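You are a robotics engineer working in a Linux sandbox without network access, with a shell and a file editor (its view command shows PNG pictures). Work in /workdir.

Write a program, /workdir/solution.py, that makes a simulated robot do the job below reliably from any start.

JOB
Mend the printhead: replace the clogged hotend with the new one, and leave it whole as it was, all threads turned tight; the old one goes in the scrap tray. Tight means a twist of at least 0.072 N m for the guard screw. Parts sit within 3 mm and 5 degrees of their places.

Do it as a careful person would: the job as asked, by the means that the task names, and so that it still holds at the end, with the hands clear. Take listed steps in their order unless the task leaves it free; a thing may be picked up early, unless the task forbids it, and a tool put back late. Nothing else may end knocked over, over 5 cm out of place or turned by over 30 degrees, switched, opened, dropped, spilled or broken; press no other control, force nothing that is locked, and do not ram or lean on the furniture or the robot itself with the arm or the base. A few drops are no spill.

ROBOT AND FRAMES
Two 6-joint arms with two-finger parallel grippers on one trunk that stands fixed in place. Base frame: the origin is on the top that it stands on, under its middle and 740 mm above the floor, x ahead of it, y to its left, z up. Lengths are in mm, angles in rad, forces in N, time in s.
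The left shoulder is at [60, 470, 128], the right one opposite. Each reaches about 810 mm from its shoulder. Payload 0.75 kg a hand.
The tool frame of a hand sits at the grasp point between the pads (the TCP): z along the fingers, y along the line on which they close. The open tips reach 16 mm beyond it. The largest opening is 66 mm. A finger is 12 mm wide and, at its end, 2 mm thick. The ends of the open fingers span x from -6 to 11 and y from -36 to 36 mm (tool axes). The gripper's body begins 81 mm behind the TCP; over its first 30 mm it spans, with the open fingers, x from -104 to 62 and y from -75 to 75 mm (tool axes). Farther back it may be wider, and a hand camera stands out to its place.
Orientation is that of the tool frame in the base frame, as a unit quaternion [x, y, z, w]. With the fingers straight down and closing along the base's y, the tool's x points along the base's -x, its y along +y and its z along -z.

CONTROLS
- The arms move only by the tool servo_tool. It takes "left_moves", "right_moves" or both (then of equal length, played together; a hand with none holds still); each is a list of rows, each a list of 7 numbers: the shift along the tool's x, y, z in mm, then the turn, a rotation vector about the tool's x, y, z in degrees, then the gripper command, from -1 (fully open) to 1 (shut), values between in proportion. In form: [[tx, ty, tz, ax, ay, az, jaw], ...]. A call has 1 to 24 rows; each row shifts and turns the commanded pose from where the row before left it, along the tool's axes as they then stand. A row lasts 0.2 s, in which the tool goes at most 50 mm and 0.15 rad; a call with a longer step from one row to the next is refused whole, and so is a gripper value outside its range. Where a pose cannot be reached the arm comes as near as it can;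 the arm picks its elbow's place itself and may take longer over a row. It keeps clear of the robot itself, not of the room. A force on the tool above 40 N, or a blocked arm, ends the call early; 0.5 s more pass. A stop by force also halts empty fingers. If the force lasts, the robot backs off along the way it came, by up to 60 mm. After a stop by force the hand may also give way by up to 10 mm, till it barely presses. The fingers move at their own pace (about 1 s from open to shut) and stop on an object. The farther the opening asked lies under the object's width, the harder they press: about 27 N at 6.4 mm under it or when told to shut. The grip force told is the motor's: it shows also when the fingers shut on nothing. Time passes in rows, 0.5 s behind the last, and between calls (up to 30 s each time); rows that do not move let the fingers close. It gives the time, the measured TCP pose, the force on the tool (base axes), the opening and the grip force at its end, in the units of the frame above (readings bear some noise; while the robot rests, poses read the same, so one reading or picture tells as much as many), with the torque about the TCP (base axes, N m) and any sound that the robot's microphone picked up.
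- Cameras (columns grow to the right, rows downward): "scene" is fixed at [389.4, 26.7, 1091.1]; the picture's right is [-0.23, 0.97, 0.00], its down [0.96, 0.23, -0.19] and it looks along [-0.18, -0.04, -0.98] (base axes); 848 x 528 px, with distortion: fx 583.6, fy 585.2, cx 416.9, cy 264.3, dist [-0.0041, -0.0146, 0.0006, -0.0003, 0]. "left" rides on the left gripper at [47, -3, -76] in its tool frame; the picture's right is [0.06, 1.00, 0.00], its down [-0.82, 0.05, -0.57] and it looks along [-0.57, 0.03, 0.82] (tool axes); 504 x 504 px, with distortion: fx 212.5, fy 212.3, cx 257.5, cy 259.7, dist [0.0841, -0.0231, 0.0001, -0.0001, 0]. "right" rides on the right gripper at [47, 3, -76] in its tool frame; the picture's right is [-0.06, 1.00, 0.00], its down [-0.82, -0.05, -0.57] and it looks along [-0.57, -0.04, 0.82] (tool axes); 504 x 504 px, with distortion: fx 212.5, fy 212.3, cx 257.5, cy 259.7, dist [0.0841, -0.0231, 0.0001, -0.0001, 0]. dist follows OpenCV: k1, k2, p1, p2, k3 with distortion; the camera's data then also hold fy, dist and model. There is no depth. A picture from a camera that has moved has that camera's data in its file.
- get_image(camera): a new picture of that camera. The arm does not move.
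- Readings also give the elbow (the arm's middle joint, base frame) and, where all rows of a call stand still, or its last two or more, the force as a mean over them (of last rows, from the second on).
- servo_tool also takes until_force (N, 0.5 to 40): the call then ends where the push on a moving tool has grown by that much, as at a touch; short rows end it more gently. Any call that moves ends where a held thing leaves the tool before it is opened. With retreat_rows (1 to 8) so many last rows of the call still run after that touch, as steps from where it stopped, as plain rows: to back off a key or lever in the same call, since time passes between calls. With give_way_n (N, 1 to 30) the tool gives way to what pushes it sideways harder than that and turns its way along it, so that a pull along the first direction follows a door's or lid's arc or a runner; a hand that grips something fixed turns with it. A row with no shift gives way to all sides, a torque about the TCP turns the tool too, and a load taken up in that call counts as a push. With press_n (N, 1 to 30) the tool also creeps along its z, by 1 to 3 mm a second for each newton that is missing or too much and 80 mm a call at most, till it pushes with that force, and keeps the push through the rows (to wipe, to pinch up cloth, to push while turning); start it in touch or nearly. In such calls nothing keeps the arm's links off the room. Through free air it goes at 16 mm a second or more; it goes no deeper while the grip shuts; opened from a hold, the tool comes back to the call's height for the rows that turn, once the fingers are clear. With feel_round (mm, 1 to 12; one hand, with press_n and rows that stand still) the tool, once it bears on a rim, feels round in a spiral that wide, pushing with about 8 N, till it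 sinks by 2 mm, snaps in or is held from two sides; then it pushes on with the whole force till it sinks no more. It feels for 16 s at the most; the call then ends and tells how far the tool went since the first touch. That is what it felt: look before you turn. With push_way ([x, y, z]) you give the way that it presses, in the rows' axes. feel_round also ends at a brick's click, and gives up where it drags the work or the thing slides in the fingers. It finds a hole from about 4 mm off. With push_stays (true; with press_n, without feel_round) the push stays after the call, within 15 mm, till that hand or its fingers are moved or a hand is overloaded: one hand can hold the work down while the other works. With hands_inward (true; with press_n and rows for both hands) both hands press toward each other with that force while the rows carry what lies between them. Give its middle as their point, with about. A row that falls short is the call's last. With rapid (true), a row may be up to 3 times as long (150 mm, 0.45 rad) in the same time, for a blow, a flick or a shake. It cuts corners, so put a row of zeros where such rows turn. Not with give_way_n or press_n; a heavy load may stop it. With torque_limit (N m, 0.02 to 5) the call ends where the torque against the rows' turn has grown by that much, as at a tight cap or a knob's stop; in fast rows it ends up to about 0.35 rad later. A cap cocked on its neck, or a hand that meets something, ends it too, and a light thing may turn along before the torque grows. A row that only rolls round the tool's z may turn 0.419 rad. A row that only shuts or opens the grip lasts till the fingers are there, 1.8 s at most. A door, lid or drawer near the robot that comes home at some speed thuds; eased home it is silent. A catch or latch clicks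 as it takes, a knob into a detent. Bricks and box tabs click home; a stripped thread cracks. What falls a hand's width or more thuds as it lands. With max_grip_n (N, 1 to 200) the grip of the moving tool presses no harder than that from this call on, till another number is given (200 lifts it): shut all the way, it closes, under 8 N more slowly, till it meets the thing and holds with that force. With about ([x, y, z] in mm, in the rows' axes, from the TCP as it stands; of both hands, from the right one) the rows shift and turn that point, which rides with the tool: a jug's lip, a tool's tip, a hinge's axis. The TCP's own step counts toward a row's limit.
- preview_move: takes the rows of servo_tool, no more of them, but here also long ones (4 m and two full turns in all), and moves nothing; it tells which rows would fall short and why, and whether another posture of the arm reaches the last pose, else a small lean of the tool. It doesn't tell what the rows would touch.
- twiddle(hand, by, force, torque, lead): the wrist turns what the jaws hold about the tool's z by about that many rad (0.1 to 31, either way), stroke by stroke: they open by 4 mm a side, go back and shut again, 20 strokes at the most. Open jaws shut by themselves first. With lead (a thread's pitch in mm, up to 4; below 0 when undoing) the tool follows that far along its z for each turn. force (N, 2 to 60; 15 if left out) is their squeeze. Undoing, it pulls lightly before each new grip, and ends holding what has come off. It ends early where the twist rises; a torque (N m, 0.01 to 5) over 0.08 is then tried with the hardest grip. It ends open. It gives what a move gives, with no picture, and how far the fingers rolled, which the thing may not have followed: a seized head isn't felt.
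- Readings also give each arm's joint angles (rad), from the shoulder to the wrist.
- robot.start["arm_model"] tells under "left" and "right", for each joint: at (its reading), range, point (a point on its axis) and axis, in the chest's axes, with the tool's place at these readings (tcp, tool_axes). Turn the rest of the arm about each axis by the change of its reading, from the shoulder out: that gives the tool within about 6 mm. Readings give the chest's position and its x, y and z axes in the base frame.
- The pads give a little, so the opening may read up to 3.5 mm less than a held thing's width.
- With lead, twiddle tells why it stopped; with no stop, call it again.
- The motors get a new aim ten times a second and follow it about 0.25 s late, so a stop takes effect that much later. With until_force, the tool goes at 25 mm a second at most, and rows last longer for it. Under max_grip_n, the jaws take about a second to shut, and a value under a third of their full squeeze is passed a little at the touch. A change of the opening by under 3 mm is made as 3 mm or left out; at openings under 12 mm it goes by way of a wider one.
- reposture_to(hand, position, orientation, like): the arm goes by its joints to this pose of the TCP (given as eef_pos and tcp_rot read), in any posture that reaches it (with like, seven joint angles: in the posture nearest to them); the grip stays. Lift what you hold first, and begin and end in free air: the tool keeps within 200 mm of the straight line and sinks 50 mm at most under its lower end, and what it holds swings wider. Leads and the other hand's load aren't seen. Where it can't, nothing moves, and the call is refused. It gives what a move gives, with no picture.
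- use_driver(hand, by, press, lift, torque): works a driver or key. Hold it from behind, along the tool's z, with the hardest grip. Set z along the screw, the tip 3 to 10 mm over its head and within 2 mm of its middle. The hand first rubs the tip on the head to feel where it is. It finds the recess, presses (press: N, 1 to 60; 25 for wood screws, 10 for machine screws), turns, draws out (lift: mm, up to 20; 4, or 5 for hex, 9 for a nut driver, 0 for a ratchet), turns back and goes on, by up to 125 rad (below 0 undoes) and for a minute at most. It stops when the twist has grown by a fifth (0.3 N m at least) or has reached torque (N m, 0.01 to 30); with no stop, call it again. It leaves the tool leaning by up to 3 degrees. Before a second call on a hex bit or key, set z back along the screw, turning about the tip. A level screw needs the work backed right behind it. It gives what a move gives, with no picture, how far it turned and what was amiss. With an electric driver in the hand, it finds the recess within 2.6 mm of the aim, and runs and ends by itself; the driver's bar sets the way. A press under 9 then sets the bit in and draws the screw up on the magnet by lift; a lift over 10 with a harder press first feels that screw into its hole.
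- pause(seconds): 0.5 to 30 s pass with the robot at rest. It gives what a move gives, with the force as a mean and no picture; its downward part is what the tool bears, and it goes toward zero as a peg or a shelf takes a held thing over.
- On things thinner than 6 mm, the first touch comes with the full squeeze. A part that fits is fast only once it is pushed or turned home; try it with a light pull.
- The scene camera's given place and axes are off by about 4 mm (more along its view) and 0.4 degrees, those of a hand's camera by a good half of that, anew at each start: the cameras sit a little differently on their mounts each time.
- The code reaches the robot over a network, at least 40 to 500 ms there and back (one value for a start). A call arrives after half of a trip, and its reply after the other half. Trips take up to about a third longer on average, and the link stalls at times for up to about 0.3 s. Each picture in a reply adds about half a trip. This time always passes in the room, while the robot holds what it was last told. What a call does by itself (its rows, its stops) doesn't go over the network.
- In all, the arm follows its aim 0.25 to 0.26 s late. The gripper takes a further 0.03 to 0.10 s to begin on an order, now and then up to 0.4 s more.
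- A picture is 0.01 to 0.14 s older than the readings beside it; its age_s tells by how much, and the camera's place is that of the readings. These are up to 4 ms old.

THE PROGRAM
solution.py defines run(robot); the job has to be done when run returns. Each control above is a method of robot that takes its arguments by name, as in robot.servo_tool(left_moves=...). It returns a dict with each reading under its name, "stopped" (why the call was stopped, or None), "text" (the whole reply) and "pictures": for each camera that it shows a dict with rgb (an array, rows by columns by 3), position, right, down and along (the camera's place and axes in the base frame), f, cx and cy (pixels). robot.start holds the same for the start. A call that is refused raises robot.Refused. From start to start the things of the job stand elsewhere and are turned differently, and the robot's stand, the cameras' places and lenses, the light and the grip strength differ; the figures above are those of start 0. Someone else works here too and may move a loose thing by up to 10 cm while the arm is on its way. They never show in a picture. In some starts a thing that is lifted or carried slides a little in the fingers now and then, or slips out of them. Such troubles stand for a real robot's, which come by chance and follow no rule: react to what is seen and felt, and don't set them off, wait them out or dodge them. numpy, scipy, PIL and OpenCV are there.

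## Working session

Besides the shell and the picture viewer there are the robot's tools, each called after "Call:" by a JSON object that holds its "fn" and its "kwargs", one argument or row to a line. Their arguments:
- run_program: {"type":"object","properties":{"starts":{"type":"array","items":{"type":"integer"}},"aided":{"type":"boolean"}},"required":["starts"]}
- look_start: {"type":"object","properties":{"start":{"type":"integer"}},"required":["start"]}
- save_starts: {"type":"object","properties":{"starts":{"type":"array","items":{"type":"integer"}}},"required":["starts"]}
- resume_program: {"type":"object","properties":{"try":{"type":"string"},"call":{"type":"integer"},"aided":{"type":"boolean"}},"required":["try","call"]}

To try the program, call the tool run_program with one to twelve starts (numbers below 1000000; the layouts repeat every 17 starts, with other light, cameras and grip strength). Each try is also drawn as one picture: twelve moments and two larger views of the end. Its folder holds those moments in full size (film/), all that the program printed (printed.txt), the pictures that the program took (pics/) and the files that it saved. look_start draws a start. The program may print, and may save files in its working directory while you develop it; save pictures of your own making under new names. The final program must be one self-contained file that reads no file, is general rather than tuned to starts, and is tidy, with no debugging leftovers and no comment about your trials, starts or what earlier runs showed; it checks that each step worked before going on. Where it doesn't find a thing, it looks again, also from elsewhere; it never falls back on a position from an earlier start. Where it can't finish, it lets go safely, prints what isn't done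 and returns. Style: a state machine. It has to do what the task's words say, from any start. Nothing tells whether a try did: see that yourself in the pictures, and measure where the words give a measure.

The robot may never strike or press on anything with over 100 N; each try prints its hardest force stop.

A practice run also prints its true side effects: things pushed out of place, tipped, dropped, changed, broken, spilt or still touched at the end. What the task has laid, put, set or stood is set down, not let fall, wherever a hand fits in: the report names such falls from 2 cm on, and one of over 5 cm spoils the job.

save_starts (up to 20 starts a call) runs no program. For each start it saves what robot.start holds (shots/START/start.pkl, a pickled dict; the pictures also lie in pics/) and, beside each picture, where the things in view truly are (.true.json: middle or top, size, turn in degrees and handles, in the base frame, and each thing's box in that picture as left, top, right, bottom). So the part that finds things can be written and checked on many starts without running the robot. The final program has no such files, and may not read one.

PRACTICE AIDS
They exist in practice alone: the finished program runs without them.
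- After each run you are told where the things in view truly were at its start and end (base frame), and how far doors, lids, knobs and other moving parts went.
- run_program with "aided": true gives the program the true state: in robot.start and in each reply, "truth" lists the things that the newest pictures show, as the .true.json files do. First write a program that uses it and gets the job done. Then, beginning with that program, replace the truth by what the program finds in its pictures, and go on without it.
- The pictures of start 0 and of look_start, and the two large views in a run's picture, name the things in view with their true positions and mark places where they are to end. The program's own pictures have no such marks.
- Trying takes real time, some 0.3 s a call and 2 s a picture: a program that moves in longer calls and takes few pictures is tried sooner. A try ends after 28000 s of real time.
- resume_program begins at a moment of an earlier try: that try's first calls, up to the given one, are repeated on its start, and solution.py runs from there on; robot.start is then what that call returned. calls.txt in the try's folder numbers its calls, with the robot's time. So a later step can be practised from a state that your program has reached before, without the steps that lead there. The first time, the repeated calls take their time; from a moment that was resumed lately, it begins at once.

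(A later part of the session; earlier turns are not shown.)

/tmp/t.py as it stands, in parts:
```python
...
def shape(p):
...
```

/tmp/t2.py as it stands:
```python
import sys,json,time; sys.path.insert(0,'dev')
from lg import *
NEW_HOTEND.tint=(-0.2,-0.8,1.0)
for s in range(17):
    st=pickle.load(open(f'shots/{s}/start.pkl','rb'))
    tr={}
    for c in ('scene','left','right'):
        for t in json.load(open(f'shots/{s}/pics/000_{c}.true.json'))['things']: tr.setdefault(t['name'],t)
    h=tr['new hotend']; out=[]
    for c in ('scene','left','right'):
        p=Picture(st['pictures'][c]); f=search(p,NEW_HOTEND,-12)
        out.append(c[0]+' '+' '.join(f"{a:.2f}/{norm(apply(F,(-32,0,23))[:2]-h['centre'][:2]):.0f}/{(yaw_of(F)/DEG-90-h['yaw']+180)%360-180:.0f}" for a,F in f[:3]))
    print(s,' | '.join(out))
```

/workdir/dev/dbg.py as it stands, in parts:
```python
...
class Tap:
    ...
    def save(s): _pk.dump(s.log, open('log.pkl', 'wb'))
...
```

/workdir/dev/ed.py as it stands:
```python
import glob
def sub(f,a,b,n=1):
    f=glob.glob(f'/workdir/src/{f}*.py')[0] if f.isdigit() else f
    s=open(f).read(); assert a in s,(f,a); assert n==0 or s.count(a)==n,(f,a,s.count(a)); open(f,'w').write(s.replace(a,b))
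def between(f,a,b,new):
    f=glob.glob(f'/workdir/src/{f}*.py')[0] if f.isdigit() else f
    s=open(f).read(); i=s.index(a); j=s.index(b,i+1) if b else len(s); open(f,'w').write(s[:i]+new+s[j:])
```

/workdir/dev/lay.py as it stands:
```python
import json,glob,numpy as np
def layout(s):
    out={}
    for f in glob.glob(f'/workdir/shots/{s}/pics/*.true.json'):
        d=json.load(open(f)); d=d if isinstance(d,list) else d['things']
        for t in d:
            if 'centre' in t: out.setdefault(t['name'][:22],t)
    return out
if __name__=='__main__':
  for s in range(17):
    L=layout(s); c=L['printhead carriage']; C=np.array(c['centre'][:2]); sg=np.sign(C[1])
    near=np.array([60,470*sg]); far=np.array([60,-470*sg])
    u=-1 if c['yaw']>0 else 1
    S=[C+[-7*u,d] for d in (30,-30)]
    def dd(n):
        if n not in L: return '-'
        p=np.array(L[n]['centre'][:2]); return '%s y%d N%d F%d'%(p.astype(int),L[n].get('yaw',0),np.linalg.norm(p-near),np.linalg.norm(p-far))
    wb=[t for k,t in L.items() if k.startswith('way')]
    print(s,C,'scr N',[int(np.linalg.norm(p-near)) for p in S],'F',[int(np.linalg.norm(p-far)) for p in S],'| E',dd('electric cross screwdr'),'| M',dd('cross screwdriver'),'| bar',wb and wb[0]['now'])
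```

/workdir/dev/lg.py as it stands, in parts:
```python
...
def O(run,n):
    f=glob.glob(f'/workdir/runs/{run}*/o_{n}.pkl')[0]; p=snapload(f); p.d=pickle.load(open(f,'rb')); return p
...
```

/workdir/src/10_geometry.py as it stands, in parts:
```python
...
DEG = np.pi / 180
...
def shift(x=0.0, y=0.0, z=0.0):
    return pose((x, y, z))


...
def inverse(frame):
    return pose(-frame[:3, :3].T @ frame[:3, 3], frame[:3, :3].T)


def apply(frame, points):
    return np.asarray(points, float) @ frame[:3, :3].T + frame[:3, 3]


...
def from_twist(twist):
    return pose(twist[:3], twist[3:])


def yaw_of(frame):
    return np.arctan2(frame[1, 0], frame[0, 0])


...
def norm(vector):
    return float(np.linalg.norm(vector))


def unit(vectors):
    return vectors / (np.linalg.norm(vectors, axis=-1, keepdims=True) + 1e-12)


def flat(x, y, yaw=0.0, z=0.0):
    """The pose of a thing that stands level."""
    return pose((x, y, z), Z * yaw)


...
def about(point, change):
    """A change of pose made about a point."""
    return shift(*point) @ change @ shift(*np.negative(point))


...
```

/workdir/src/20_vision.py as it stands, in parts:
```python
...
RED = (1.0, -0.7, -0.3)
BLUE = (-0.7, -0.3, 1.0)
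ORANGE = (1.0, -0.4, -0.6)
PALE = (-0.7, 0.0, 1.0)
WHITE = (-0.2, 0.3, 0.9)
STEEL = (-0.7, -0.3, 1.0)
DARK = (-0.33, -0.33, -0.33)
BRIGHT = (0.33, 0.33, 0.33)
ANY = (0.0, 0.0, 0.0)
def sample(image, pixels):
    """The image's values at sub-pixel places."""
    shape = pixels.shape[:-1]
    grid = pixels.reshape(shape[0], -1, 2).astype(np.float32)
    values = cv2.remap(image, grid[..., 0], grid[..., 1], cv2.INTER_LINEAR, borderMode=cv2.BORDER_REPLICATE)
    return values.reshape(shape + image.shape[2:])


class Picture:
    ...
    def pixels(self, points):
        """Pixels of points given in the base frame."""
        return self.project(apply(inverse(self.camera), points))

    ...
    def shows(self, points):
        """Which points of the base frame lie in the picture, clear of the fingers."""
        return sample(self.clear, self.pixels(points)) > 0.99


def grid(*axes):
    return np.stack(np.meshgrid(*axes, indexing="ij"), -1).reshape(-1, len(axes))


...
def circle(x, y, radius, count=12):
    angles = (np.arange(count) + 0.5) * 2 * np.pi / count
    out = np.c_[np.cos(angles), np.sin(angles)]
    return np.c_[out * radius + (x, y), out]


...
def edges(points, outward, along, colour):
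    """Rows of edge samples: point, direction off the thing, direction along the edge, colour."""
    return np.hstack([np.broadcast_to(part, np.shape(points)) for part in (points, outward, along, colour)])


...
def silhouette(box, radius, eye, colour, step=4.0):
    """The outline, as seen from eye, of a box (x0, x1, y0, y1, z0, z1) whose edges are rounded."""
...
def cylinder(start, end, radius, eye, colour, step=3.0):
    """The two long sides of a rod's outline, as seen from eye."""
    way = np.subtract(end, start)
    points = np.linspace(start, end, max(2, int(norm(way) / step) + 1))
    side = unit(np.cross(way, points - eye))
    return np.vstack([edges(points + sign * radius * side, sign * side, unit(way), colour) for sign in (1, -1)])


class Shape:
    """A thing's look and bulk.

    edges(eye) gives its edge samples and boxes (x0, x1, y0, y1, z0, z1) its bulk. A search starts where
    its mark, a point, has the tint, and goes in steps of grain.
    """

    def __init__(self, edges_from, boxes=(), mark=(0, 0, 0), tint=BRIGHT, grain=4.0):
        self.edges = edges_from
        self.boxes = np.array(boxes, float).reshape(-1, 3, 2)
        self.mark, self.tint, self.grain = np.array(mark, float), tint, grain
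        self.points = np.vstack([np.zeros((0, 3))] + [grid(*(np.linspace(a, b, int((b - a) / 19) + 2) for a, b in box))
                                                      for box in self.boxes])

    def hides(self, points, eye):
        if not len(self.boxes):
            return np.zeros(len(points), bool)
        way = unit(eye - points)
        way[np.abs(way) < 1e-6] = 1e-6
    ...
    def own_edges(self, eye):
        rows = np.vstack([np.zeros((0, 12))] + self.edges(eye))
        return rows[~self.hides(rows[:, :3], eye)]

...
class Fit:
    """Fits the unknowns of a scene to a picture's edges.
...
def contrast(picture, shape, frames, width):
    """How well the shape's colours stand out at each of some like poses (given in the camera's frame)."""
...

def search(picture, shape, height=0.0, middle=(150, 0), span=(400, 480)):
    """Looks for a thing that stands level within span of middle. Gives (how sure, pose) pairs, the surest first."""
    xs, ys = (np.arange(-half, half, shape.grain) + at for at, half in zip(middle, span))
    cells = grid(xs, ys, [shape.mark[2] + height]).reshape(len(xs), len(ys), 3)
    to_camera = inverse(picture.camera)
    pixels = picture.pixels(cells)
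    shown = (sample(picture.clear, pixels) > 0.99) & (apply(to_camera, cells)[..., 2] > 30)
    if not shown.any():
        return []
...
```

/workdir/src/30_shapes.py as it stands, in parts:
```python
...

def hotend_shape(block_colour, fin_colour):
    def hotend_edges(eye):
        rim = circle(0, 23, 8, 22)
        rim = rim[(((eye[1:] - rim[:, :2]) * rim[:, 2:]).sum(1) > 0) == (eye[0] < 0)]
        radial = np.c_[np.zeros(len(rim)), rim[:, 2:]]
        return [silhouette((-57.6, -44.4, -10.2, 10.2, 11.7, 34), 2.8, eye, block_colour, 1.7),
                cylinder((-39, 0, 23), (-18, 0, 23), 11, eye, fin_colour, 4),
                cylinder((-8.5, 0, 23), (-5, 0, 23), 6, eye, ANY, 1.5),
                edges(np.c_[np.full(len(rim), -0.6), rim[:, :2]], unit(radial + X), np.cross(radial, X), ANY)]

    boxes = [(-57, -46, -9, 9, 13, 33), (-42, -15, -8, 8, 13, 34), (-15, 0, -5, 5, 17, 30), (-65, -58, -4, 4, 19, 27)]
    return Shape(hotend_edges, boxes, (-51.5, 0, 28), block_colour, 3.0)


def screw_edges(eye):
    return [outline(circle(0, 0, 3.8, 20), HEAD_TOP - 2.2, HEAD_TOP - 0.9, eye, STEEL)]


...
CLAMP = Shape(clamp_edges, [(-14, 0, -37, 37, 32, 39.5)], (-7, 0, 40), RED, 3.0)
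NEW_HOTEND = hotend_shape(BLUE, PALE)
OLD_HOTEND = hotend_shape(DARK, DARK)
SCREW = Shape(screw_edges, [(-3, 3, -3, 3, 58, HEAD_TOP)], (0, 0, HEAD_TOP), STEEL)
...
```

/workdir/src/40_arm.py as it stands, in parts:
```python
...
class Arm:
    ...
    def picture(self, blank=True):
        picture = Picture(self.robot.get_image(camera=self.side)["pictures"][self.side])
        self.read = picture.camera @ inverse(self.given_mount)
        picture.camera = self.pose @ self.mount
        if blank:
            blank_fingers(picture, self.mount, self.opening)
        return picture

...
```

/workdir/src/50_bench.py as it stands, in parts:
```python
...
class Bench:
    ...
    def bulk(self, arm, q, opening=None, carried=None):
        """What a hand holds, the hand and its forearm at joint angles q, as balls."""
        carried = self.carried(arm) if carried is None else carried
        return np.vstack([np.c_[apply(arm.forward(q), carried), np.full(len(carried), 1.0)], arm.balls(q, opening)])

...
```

View /tmp/a.png

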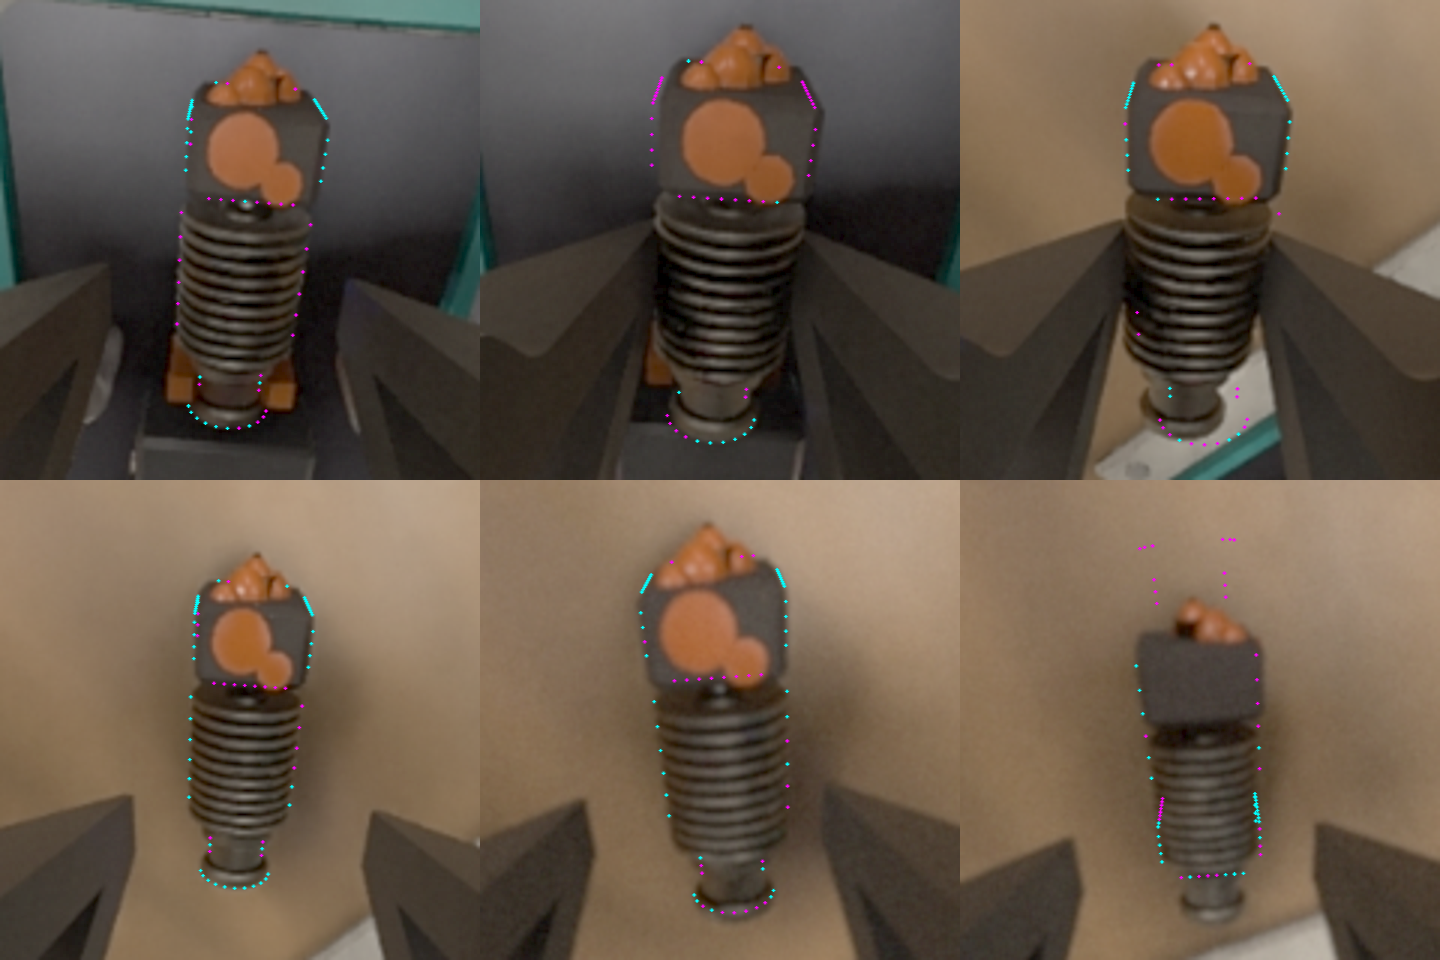

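```bash
cd /workdir && cp -r src dev/old/src_ctx6 && python3 - <<'E'
import sys; sys.path.insert(0,'dev')
from ed import *
sub('20','''BLUE = (-0.7, -0.3, 1.0)
''','''BLUE = (-0.7, -0.3, 1.0)
PURE_BLUE = (-0.2, -0.8, 1.0)
''')
sub('20','''    edges(eye) gives its edge samples and boxes (x0, x1, y0, y1, z0, z1) its bulk. A search starts where
    its mark, a point, has the tint, and goes in steps of grain.
    """

    def __init__(self, edges_from, boxes=(), mark=(0, 0, 0), tint=BRIGHT, grain=4.0):
        self.edges = edges_from
''','''    edges(eye) gives its edge samples and boxes (x0, x1, y0, y1, z0, z1) its bulk. A search starts where
    its mark, a point, has the tint, and goes in steps of grain. skin lists (point, colour, least): there
    the thing has at least so much more of that colour than the table.
    """

    def __init__(self, edges_from, boxes=(), mark=(0, 0, 0), tint=BRIGHT, grain=4.0, skin=()):
        self.edges, self.skin = edges_from, skin
''')
between('20','def search(',None,'''def search(picture, shape, height=0.0, middle=(150, 0), span=(400, 480), blockers=()):
    """Looks for a thing that stands level within span of middle, and not behind the blockers (shape, pose).

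    Gives (how sure, pose) pairs, the surest first.
    """
    xs, ys = (np.arange(-half, half, shape.grain) + at for at, half in zip(middle, span))
    cells = grid(xs, ys, [shape.mark[2] + height]).reshape(len(xs), len(ys), 3)
    to_camera = inverse(picture.camera)
    shown = picture.shows(cells) & (apply(to_camera, cells)[..., 2] > 30)
    if not shown.any():
        return []
    colours = sample(picture.log, picture.pixels(cells))
    ground = np.median(colours[shown], axis=0)
    tint = np.where(shown, (colours - ground) @ shape.tint, 0)
    for blocker, frame in blockers:
        tinted, into = tint > 0.1, inverse(frame)
        tint[tinted] *= ~blocker.hides(apply(into, cells[tinted]), apply(into, picture.camera[:3, 3]))
    marked = cv2.dilate(np.uint8(tint > np.clip(0.45 * tint.max(), 0.12, 0.5)), np.ones((3, 3), np.uint8))
    patches = cv2.connectedComponents(marked)[1]
    radius = np.abs(shape.boxes[:, :2] - shape.mark[:2, None]).max()

    def skin_match(frames):
        """For each pose, how well the skin's colours are where they belong, from 0 to 1."""
        if not shape.skin:
            return np.ones(len(frames))
        points, wanted, least = map(np.array, zip(*shape.skin))
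        points = points @ frames[:, :3, :3].transpose(0, 2, 1) + frames[:, None, :3, 3]
        more = ((sample(picture.log, picture.pixels(points)) - ground) * wanted).sum(2)
        return (np.clip(more / least, 0, 1) * picture.shows(points)).mean(1) ** 2

    guesses = []
    for patch in np.argsort(-np.bincount(patches.ravel(), np.maximum(tint, 0).ravel() ** 2)[1:])[:14] + 1:
        places = cells[patches == patch] * (1, 1, 0)
        places = places[np.argsort(-tint[patches == patch])[:700]]
        width = max(0.8 * shape.grain, 1.5 * norm(places.mean(0) - picture.camera[:3, 3]) / picture.focal[0])
        for yaw in np.linspace(0, 2 * np.pi, 4 * int(1.2 * radius / shape.grain + 1), endpoint=False):
            frames = np.tile(flat(0, 0, yaw, height) @ shift(*-shape.mark[:2]), (len(places), 1, 1))
            frames[:, :3, 3] += places
            scores = contrast(picture, shape, to_camera @ frames, width) * skin_match(frames)
            guesses.append((scores.max(), frames[scores.argmax()]))
    found = []
    for _, frame in sorted(guesses, key=lambda guess: -guess[0])[:8]:
        def at(x):
            return frame @ about(shape.mark, from_twist(x))

        reach = max(3.0, 1.3 * shape.grain * picture.focal[0] / norm(frame[:3, 3] - picture.camera[:3, 3]))
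        sigma = [shape.grain, shape.grain, 1.5, 0.02, 0.02, shape.grain / radius]
        fit = Fit(picture, lambda x: [(shape, to_camera @ at(x))], sigma, np.geomspace(reach, 1.5, 4))
        whole = len(shape.own_edges(apply(inverse(frame), picture.camera[:3, 3])))
        found.append((fit.firm[0] / max(fit.shown[0], 0.6 * whole, 1) * skin_match(at(fit.x)[None])[0], at(fit.x)))
    return sorted(found, key=lambda pair: -pair[0])
''')
between('30','def hotend_shape(','def screw_edges','''def hotend_shape(clogged):
    """The new hotend has a blue sock on its block; the clogged one is dark, with orange plastic round its nozzle."""
    def hotend_edges(eye):
        rim = circle(0, 23, 8, 22)
        rim = rim[(((eye[1:] - rim[:, :2]) * rim[:, 2:]).sum(1) > 0) == (eye[0] < 0)]
        radial = np.c_[np.zeros(len(rim)), rim[:, 2:]]
        block = silhouette((-57.6, -44.4, -10.2, 10.2, 11.7, 34), 2.8, eye, DARK if clogged else BLUE, 1.7)
        return [block[np.abs(block[:, 7]) < 0.5] if clogged else block,
                cylinder((-39, 0, 23), (-18, 0, 23), 11, eye, DARK if clogged else PALE, 4),
                cylinder((-8.5, 0, 23), (-5, 0, 23), 6, eye, ANY, 1.5),
                edges(np.c_[np.full(len(rim), -0.6), rim[:, :2]], unit(radial + X), np.cross(radial, X), ANY)]

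    boxes = [(-57, -46, -9, 9, 13, 33), (-42, -15, -8, 8, 13, 34), (-15, 0, -5, 5, 17, 30), (-65, -58, -4, 4, 19, 27)]
    body = [((x, y, 23), STEEL, 0.22) for x, y in ((-34, 0), (-22, 5), (-22, -5), (-12, 0), (-5, 0))]
    if clogged:
        return Shape(hotend_edges, boxes, (-29, 0, 28), DARK, 3.0, body + [((-60, 0, 26), ORANGE, 0.15)])
    return Shape(hotend_edges, boxes, (-51.5, 0, 28), PURE_BLUE, 3.0, body + [((-51, 0, 26), PURE_BLUE, 0.55)] * 3)


''')
sub('30','NEW_HOTEND = hotend_shape(BLUE, PALE)\nOLD_HOTEND = hotend_shape(DARK, DARK)','NEW_HOTEND = hotend_shape(clogged=False)\nOLD_HOTEND = hotend_shape(clogged=True)')
E
sed -i '/^NEW_HOTEND.tint/d' /tmp/t2.py; time python3 /tmp/t2.py
cat > /tmp/t3.py <<'E'
import sys; sys.path.insert(0,'dev')
from lg import *
for n in (423,426,428,447,459,461,473,485,487):
    p=O('059_start2',n); t=[t for t in p.truth if t['name']=='clogged hotend'][0]
    f=search(p,OLD_HOTEND,-12,t['centre'][:2],(140,140))
    print(n,' '.join(f"{a:.2f}/{norm(apply(F,(-32,0,23))[:2]-t['centre'][:2]):.0f}/{(yaw_of(F)/DEG-90-t['yaw']+180)%360-180:.0f}" for a,F in f[:5]))
E
python3 /tmp/t3.py
```

```text
0 s 0.62/5/2 0.59/5/1 0.57/4/4 | l  | r 
1 s 0.64/29/-8 0.63/29/-12 0.62/30/-38 | l 0.32/496/34 0.32/497/40 0.31/496/35 | r 0.21/346/-109 0.21/451/-132 0.17/355/-171
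2 s 0.65/13/-2 0.64/13/-3 0.60/15/5 | l 0.42/471/-35 0.40/487/167 0.38/484/175 | r 0.40/301/-137 0.39/301/-138 0.37/297/-143
3 s 0.45/2/-2 0.41/1/-12 0.41/2/-0 | l 0.16/4/0 0.16/4/0 0.12/5/5 | r 0.04/7/-38 0.03/36/146 0.03/5/-37
4 s 0.63/17/2 0.61/17/2 0.60/17/3 | l 0.42/432/-159 0.36/413/45 0.34/433/-157 | r 0.21/559/-76 0.19/546/97 0.18/545/95
5 s 0.61/14/5 0.59/13/6 0.59/14/6 | l 0.28/429/-76 0.27/429/-76 0.26/416/-47 | r 0.17/325/-95 0.17/324/-107 0.14/302/65
6 s 0.76/5/-0 0.75/5/1 0.72/7/4 | l 0.28/171/-53 0.27/172/-47 0.25/197/162 | r 0.29/192/-65 0.27/194/-52 0.26/194/-60
7 s 0.72/4/-1 0.71/4/-3 0.71/4/-3 | l 0.38/418/-70 0.38/418/-70 0.38/418/-68 | r 0.33/194/-61 0.31/194/-61 0.26/182/119
8 s 0.69/5/-5 0.67/5/-4 0.63/5/-1 | l 0.21/320/143 0.12/344/-157 0.10/308/90 | r 0.11/447/-109 0.10/445/-97 0.10/428/-51
9 s 0.80/28/1 0.80/26/1 0.77/26/-0 | l 0.36/250/73 0.33/253/86 0.31/257/64 | r 0.73/23/-2 0.71/23/-2 0.69/23/-1
10 s 0.77/17/-1 0.75/18/-7 0.74/18/-0 | l 0.75/24/-3 0.69/24/-4 0.65/24/-0 | r 0.62/11/3 0.60/11/4 0.60/11/4
11 s 0.59/7/-0 0.56/6/0 0.56/5/-0 | l 0.37/314/120 0.35/312/115 0.33/344/-74 | r 0.18/256/-123 0.16/249/154 0.14/255/-116
12 s 0.46/3/4 0.45/3/5 0.41/4/3 | l 0.75/16/-5 0.75/15/-4 0.73/16/-8 | r 0.70/13/-1 0.57/11/4 0.56/15/-8
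13 s 0.65/2/1 0.55/2/5 0.53/2/6 | l 0.31/303/-136 0.31/303/-134 0.30/298/-92 | r 0.27/136/65 0.26/134/52 0.24/137/70
14 s 0.71/5/-7 0.69/5/-7 0.67/6/-2 | l 0.34/349/-77 0.33/350/-80 0.33/352/-84 | r 0.39/14/1 0.39/44/176 0.39/44/177
15 s 0.59/19/8 0.53/16/-5 0.52/18/3 | l 0.37/346/-139 0.34/348/-146 0.31/345/-135 | r 0.40/200/-88 0.38/200/-89 0.29/343/-173
16 s 0.73/8/1 0.73/8/0 0.71/8/1 | l 0.31/105/33 0.28/142/-170 0.28/105/32 | r 0.22/323/-19 0.21/324/-13 0.20/323/-18
423 0.57/2/1 0.57/2/1 0.35/105/-43 0.26/117/120 0.24/109/146
426 0.82/2/1 0.82/2/1 0.80/2/1 0.20/6/13 0.19/103/-179
428 0.54/2/1 0.52/2/1 0.21/5/10 0.15/100/-103 0.14/106/-176
447 0.57/3/180 0.56/3/180 0.29/135/-175 0.26/126/11 0.25/98/-69
459 0.49/1/-180 0.48/1/-180 0.41/114/4 0.40/115/13 0.34/114/15
461 0.53/1/180 0.53/1/180 0.51/1/180 0.32/116/16 0.30/133/-176
473 0.40/1/180 0.40/1/180 0.36/115/12 0.34/133/-176 0.29/131/-176
485 0.45/1/180 0.42/1/179 0.40/141/-153 0.36/115/11 0.34/133/-175
487 0.45/1/-180 0.45/1/-180 0.38/117/10 0.32/115/13 0.28/131/-177
real	1m7.885s
user	1m7.823s
sys	0m0.157s
```

```bash
cd /workdir && python3 - <<'E'
from PIL import Image
ims=[Image.open(f'shots/{s}/pics/000_scene.png').resize((424,264)) for s in range(16)]
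W=Image.new('RGB',(424*4,264*4))
for k,i in enumerate(ims): W.paste(i,(k%4*424,k//4*264))
W.save('/tmp/a.png')
E
```

```text
(no output)
```

View /tmp/a.png

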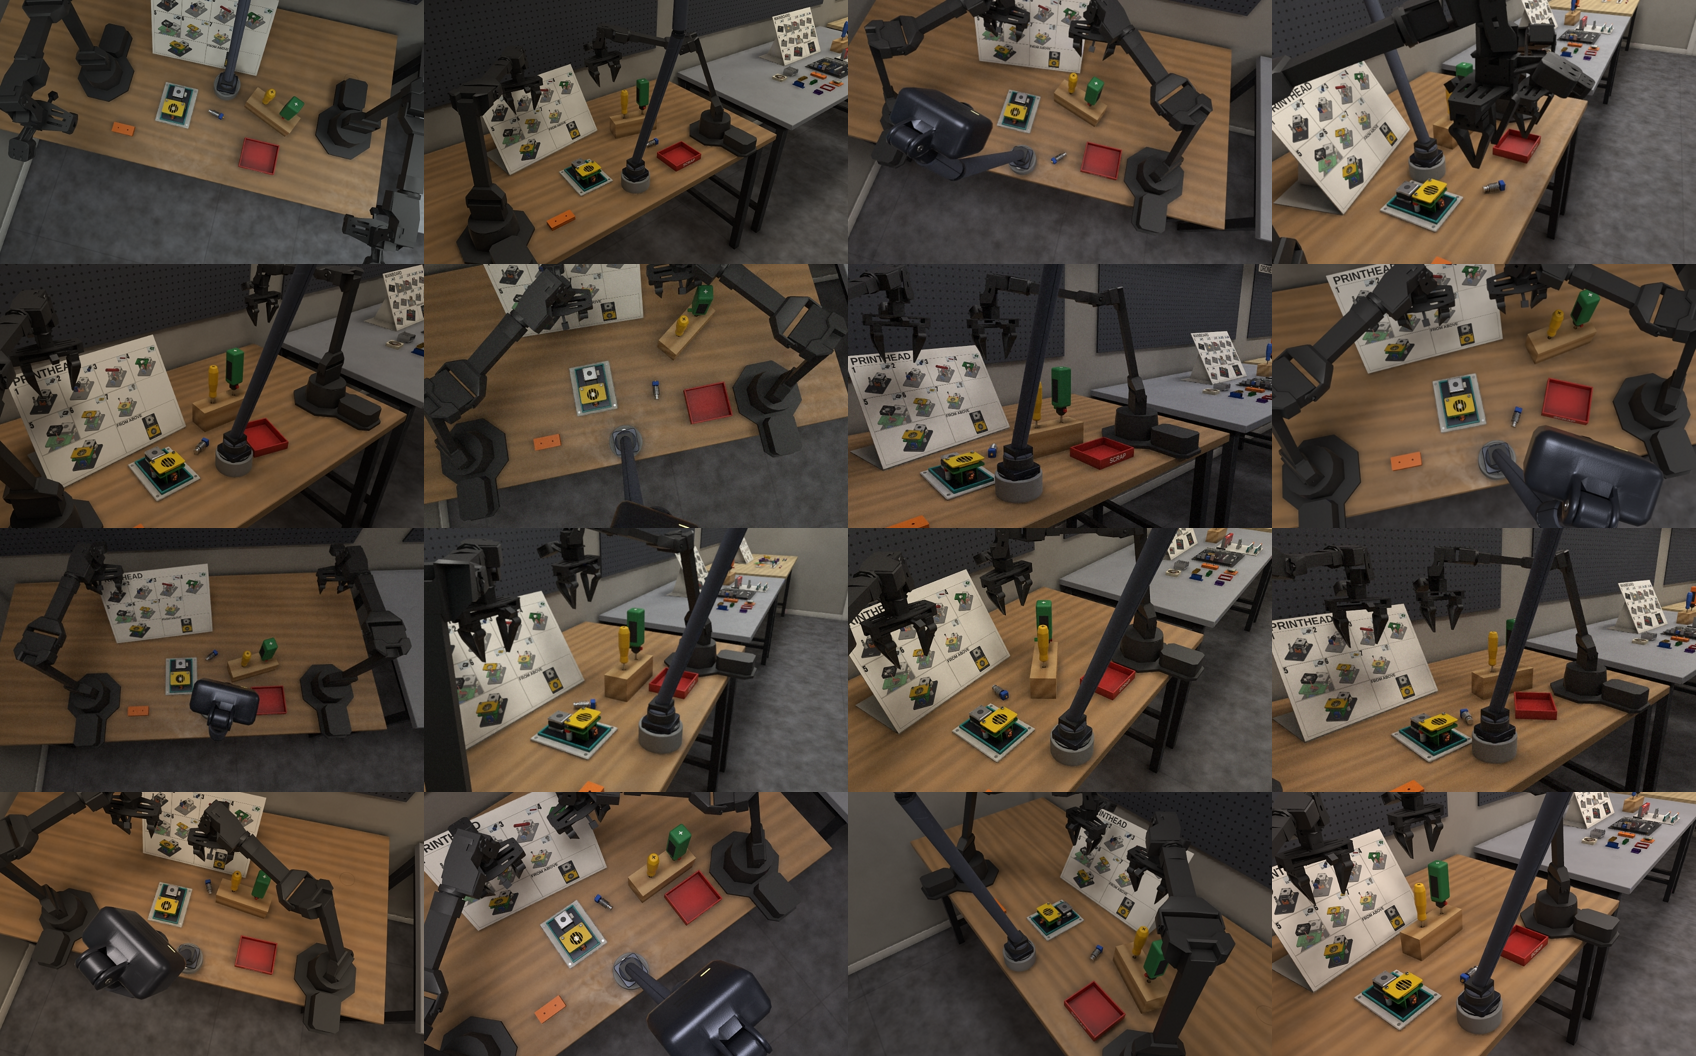

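```bash
cd /workdir && python3 - <<'E'
import sys; sys.path.insert(0,'dev')
from ed import *
sub('20','''    ground = np.median(colours[shown], axis=0)
''','''    warmth = colours @ ORANGE
    ground = np.median(colours[shown & (warmth >= np.median(warmth[shown]))], axis=0)
''')
E
time python3 /tmp/t2.py | cut -c1-150;python3 /tmp/t3.py; python3 dev/srch.py 'range(17)' PRINTHEAD DRIVER BLOCK TRAY LEAFLET
```

```text
0 s 0.63/5/1 0.63/5/1 0.62/4/8 | l 0.01/514/60 0.00/520/77 0.00/513/57 | r 0.15/359/179 0.15/352/-2 0.14/357/-176
1 s 0.64/29/-8 0.64/30/-38 0.63/29/-12 | l 0.32/496/34 0.31/496/35 0.29/497/40 | r 0.21/346/-109 0.21/451/-132 0.17/355/-171
2 s 0.69/13/-3 0.69/13/-1 0.63/15/4 | l 0.42/471/-35 0.40/487/167 0.38/484/175 | r 0.42/301/-137 0.41/301/-138 0.38/297/-143
3 s 0.59/2/-14 0.57/1/-15 0.57/2/2 | l 0.71/4/0 0.69/5/3 0.64/3/-2 | r 0.10/3/-32 0.08/3/-38 0.05/36/146
4 s 0.65/17/2 0.63/17/2 0.62/17/3 | l 0.51/432/-159 0.47/434/-154 0.45/433/-149 | r 0.21/559/-76 0.19/546/97 0.18/545/95
5 s 0.66/13/-2 0.64/13/-9 0.63/13/-10 | l 0.30/401/114 0.26/416/-47 0.25/404/108 | r 0.17/325/-95 0.17/324/-107 0.14/302/65
6 s 0.76/5/-0 0.75/5/1 0.72/7/4 | l 0.29/196/164 0.27/172/-47 0.25/184/-161 | r 0.29/192/-65 0.27/194/-52 0.26/194/-60
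7 s 0.73/4/-0 0.71/4/-3 0.63/3/4 | l 0.38/418/-70 0.38/418/-70 0.38/418/-68 | r 0.34/194/-61 0.32/194/-61 0.26/182/119
8 s 0.69/5/-5 0.67/5/-4 0.63/5/-7 | l 0.32/320/143 0.31/318/140 0.18/321/144 | r 0.11/447/-109 0.11/428/-51 0.11/445/-97
9 s 0.80/26/1 0.79/25/1 0.77/27/4 | l 0.36/251/89 0.36/250/73 0.31/257/64 | r 0.74/23/-2 0.71/23/-2 0.67/23/-1
10 s 0.77/17/-1 0.75/18/-7 0.74/18/-0 | l 0.75/24/-3 0.69/24/-4 0.65/24/-0 | r 0.62/11/3 0.60/11/4 0.60/11/4
11 s 0.63/7/-0 0.60/6/0 0.60/5/-0 | l 0.37/314/120 0.35/312/115 0.34/344/-74 | r 0.18/256/-123 0.17/249/154 0.14/255/-116
12 s 0.68/2/-5 0.67/3/-6 0.67/2/-6 | l 0.75/16/-5 0.75/15/-4 0.70/16/-8 | r 0.66/11/4 0.65/11/4 0.64/15/-8
13 s 0.69/3/-2 0.64/2/5 0.55/4/-7 | l 0.31/303/-136 0.31/303/-134 0.30/298/-92 | r 0.38/44/180 0.35/44/178 0.35/44/178
14 s 0.69/5/-7 0.67/6/-2 0.63/4/-9 | l 0.34/349/-77 0.33/350/-80 0.33/352/-84 | r 0.46/43/174 0.43/44/176 0.43/44/177
15 s 0.59/19/8 0.54/21/14 0.53/16/-5 | l 0.37/346/-139 0.34/348/-146 0.31/345/-135 | r 0.41/200/-88 0.38/200/-89 0.29/343/-173
16 s 0.73/8/1 0.73/8/0 0.71/8/1 | l 0.32/105/33 0.29/105/32 0.28/142/-170 | r 0.23/323/-19 0.22/324/-13 0.21/323/-18
423 0.68/2/1 0.66/2/1 0.48/5/1 0.43/5/7 0.23/8/16
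426 0.88/2/1 0.88/2/1 0.86/2/1 0.31/6/13 0.13/113/-122
428 0.70/2/1 0.69/2/1 0.57/3/1 0.34/5/10 0.24/8/18
447 0.64/3/180 0.64/3/180 0.62/3/-180 0.29/135/-175 0.26/126/11
459 0.62/1/-180 0.62/1/-180 0.41/114/4 0.40/115/13 0.34/114/15
461 0.60/1/180 0.60/1/180 0.59/1/-180 0.58/1/180 0.30/133/-176
473 0.53/1/179 0.52/1/180 0.51/1/180 0.51/1/180 0.34/133/-176
485 0.59/1/180 0.53/1/179 0.40/141/-153 0.36/115/11 0.34/133/-175
487 0.57/1/-180 0.51/1/-180 0.50/1/-180 0.28/131/-177 0.25/5/-173
0 PRINT 0.89/0.00   4    0 | DRIVE 0.67/0.00   4 -178 | BLOCK 0.79/0.00 (81 228 155) | TRAY 0.87/0.00   3   89 | LEAFL 0.80/0.65 (-77 -101 -179) 3.1s
1 PRINT 0.76/0.00  17    0 | DRIVE 0.69/0.00  28    1 | BLOCK 0.70/0.30  26    0 | TRAY 1.00/0.00  18   89 | LEAFL 0.69/0.21 (363 117 7) 4.2s
2 PRINT 0.81/0.00  13    0 | DRIVE 0.71/0.00  13  179 | BLOCK 0.80/0.00  13    0 | TRAY 0.60/0.00  15   90 | LEAFL 0.82/0.38 (393 99 6) 2.8s
3 PRINT 0.71/0.00   2    0 | DRIVE 0.16/0.00 555    3 | BLOCK 0.27/0.00 206  179 | TRAY 0.77/0.00   5  -90 | LEAFL 0.71/0.33 (-137 -31 -166) 3.4s
4 PRINT 0.63/0.00  11    0 | DRIVE 0.58/0.00  22 -178 | BLOCK 0.56/0.39  20    0 | TRAY 0.60/0.00 (24 -112 -16) | LEAFL 0.82/0.75 (195 226 6) 4.1s
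5 PRINT 0.69/0.00  11    0 | DRIVE 0.68/0.00  11    0 | BLOCK 0.70/0.00  11    0 | TRAY 0.88/0.00  10  -89 | LEAFL 0.87/0.35 (408 70 -1) 2.4s
6 PRINT 0.69/0.00   8    0 | DRIVE 0.61/0.00   3    1 | BLOCK 0.60/0.41   5    0 | TRAY 0.91/0.00 (22 -275 -91) | LEAFL 0.95/0.90 (332 -5 12) 4.8s
7 PRINT 0.76/0.00   3    0 | DRIVE 0.57/0.00   4    1 | BLOCK 0.70/0.00   4    0 | TRAY 0.75/0.00   3   90 | LEAFL 0.80/0.45 (348 109 4) 3.2s
8 PRINT 0.76/0.00   7    0 | DRIVE 0.57/0.00   5 -178 | BLOCK 0.78/0.00   5    0 | TRAY 0.64/0.00 (11 -221 90) | LEAFL 0.89/0.70 (307 193 6) 3.0s
9 PRINT 0.71/0.00  20    0 | DRIVE 0.45/0.00  40    0 | BLOCK 0.65/0.00  28    0 | TRAY 0.76/0.00 (84 -296 90) | LEAFL 0.57/0.41 (370 -1 -3) 4.4s
10 PRINT 0.72/0.00  11    0 | DRIVE 0.54/0.25  34   -1 | BLOCK 0.77/0.57  16    0 | TRAY 0.54/0.00  44  -75 | LEAFL 0.73/0.36 (385 -3 2) 3.6s
11 PRINT 0.67/0.00   4    0 | DRIVE 0.24/0.15 130  -33 | BLOCK 0.55/0.40   5    0 | TRAY 0.95/0.00   9   89 | LEAFL 0.88/0.52 (340 97 7) 4.3s
12 PRINT 0.81/0.00   3    0 | DRIVE 0.62/0.00   3 -177 | BLOCK 0.87/0.00   4    0 | TRAY 0.93/0.00 (62 -225 -90) | LEAFL 0.74/0.57 (366 74 -2) 3.1s
13 PRINT 0.74/0.00   2    0 | DRIVE 0.71/0.00   5  179 | BLOCK 0.83/0.35   3    0 | TRAY 0.88/0.00   6   90 | LEAFL 0.72/0.30 (324 81 -8) 2.9s
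14 PRINT 0.79/0.00   8    0 | DRIVE 0.57/0.00   4  178 | BLOCK 0.74/0.00   5    0 | TRAY 0.76/0.00 (70 -282 90) | LEAFL 0.60/0.44 (358 24 4) 3.9s
15 PRINT 0.74/0.00  10    1 | DRIVE 0.63/0.00  19 -179 | BLOCK 0.70/0.00  19    0 | TRAY 0.64/0.00 (77 -294 88) | LEAFL 0.62/0.31 (402 -36 4) 4.4s
16 PRINT 0.77/0.00   7    0 | DRIVE 0.73/0.00   7    0 | BLOCK 0.71/0.00   6    0 | TRAY 0.21/0.19 (11 -175 -92) | LEAFL 0.96/0.49 (289 -14 -1) 3.9s
real	1m25.197s
user	1m25.157s
sys	0m0.137s
```

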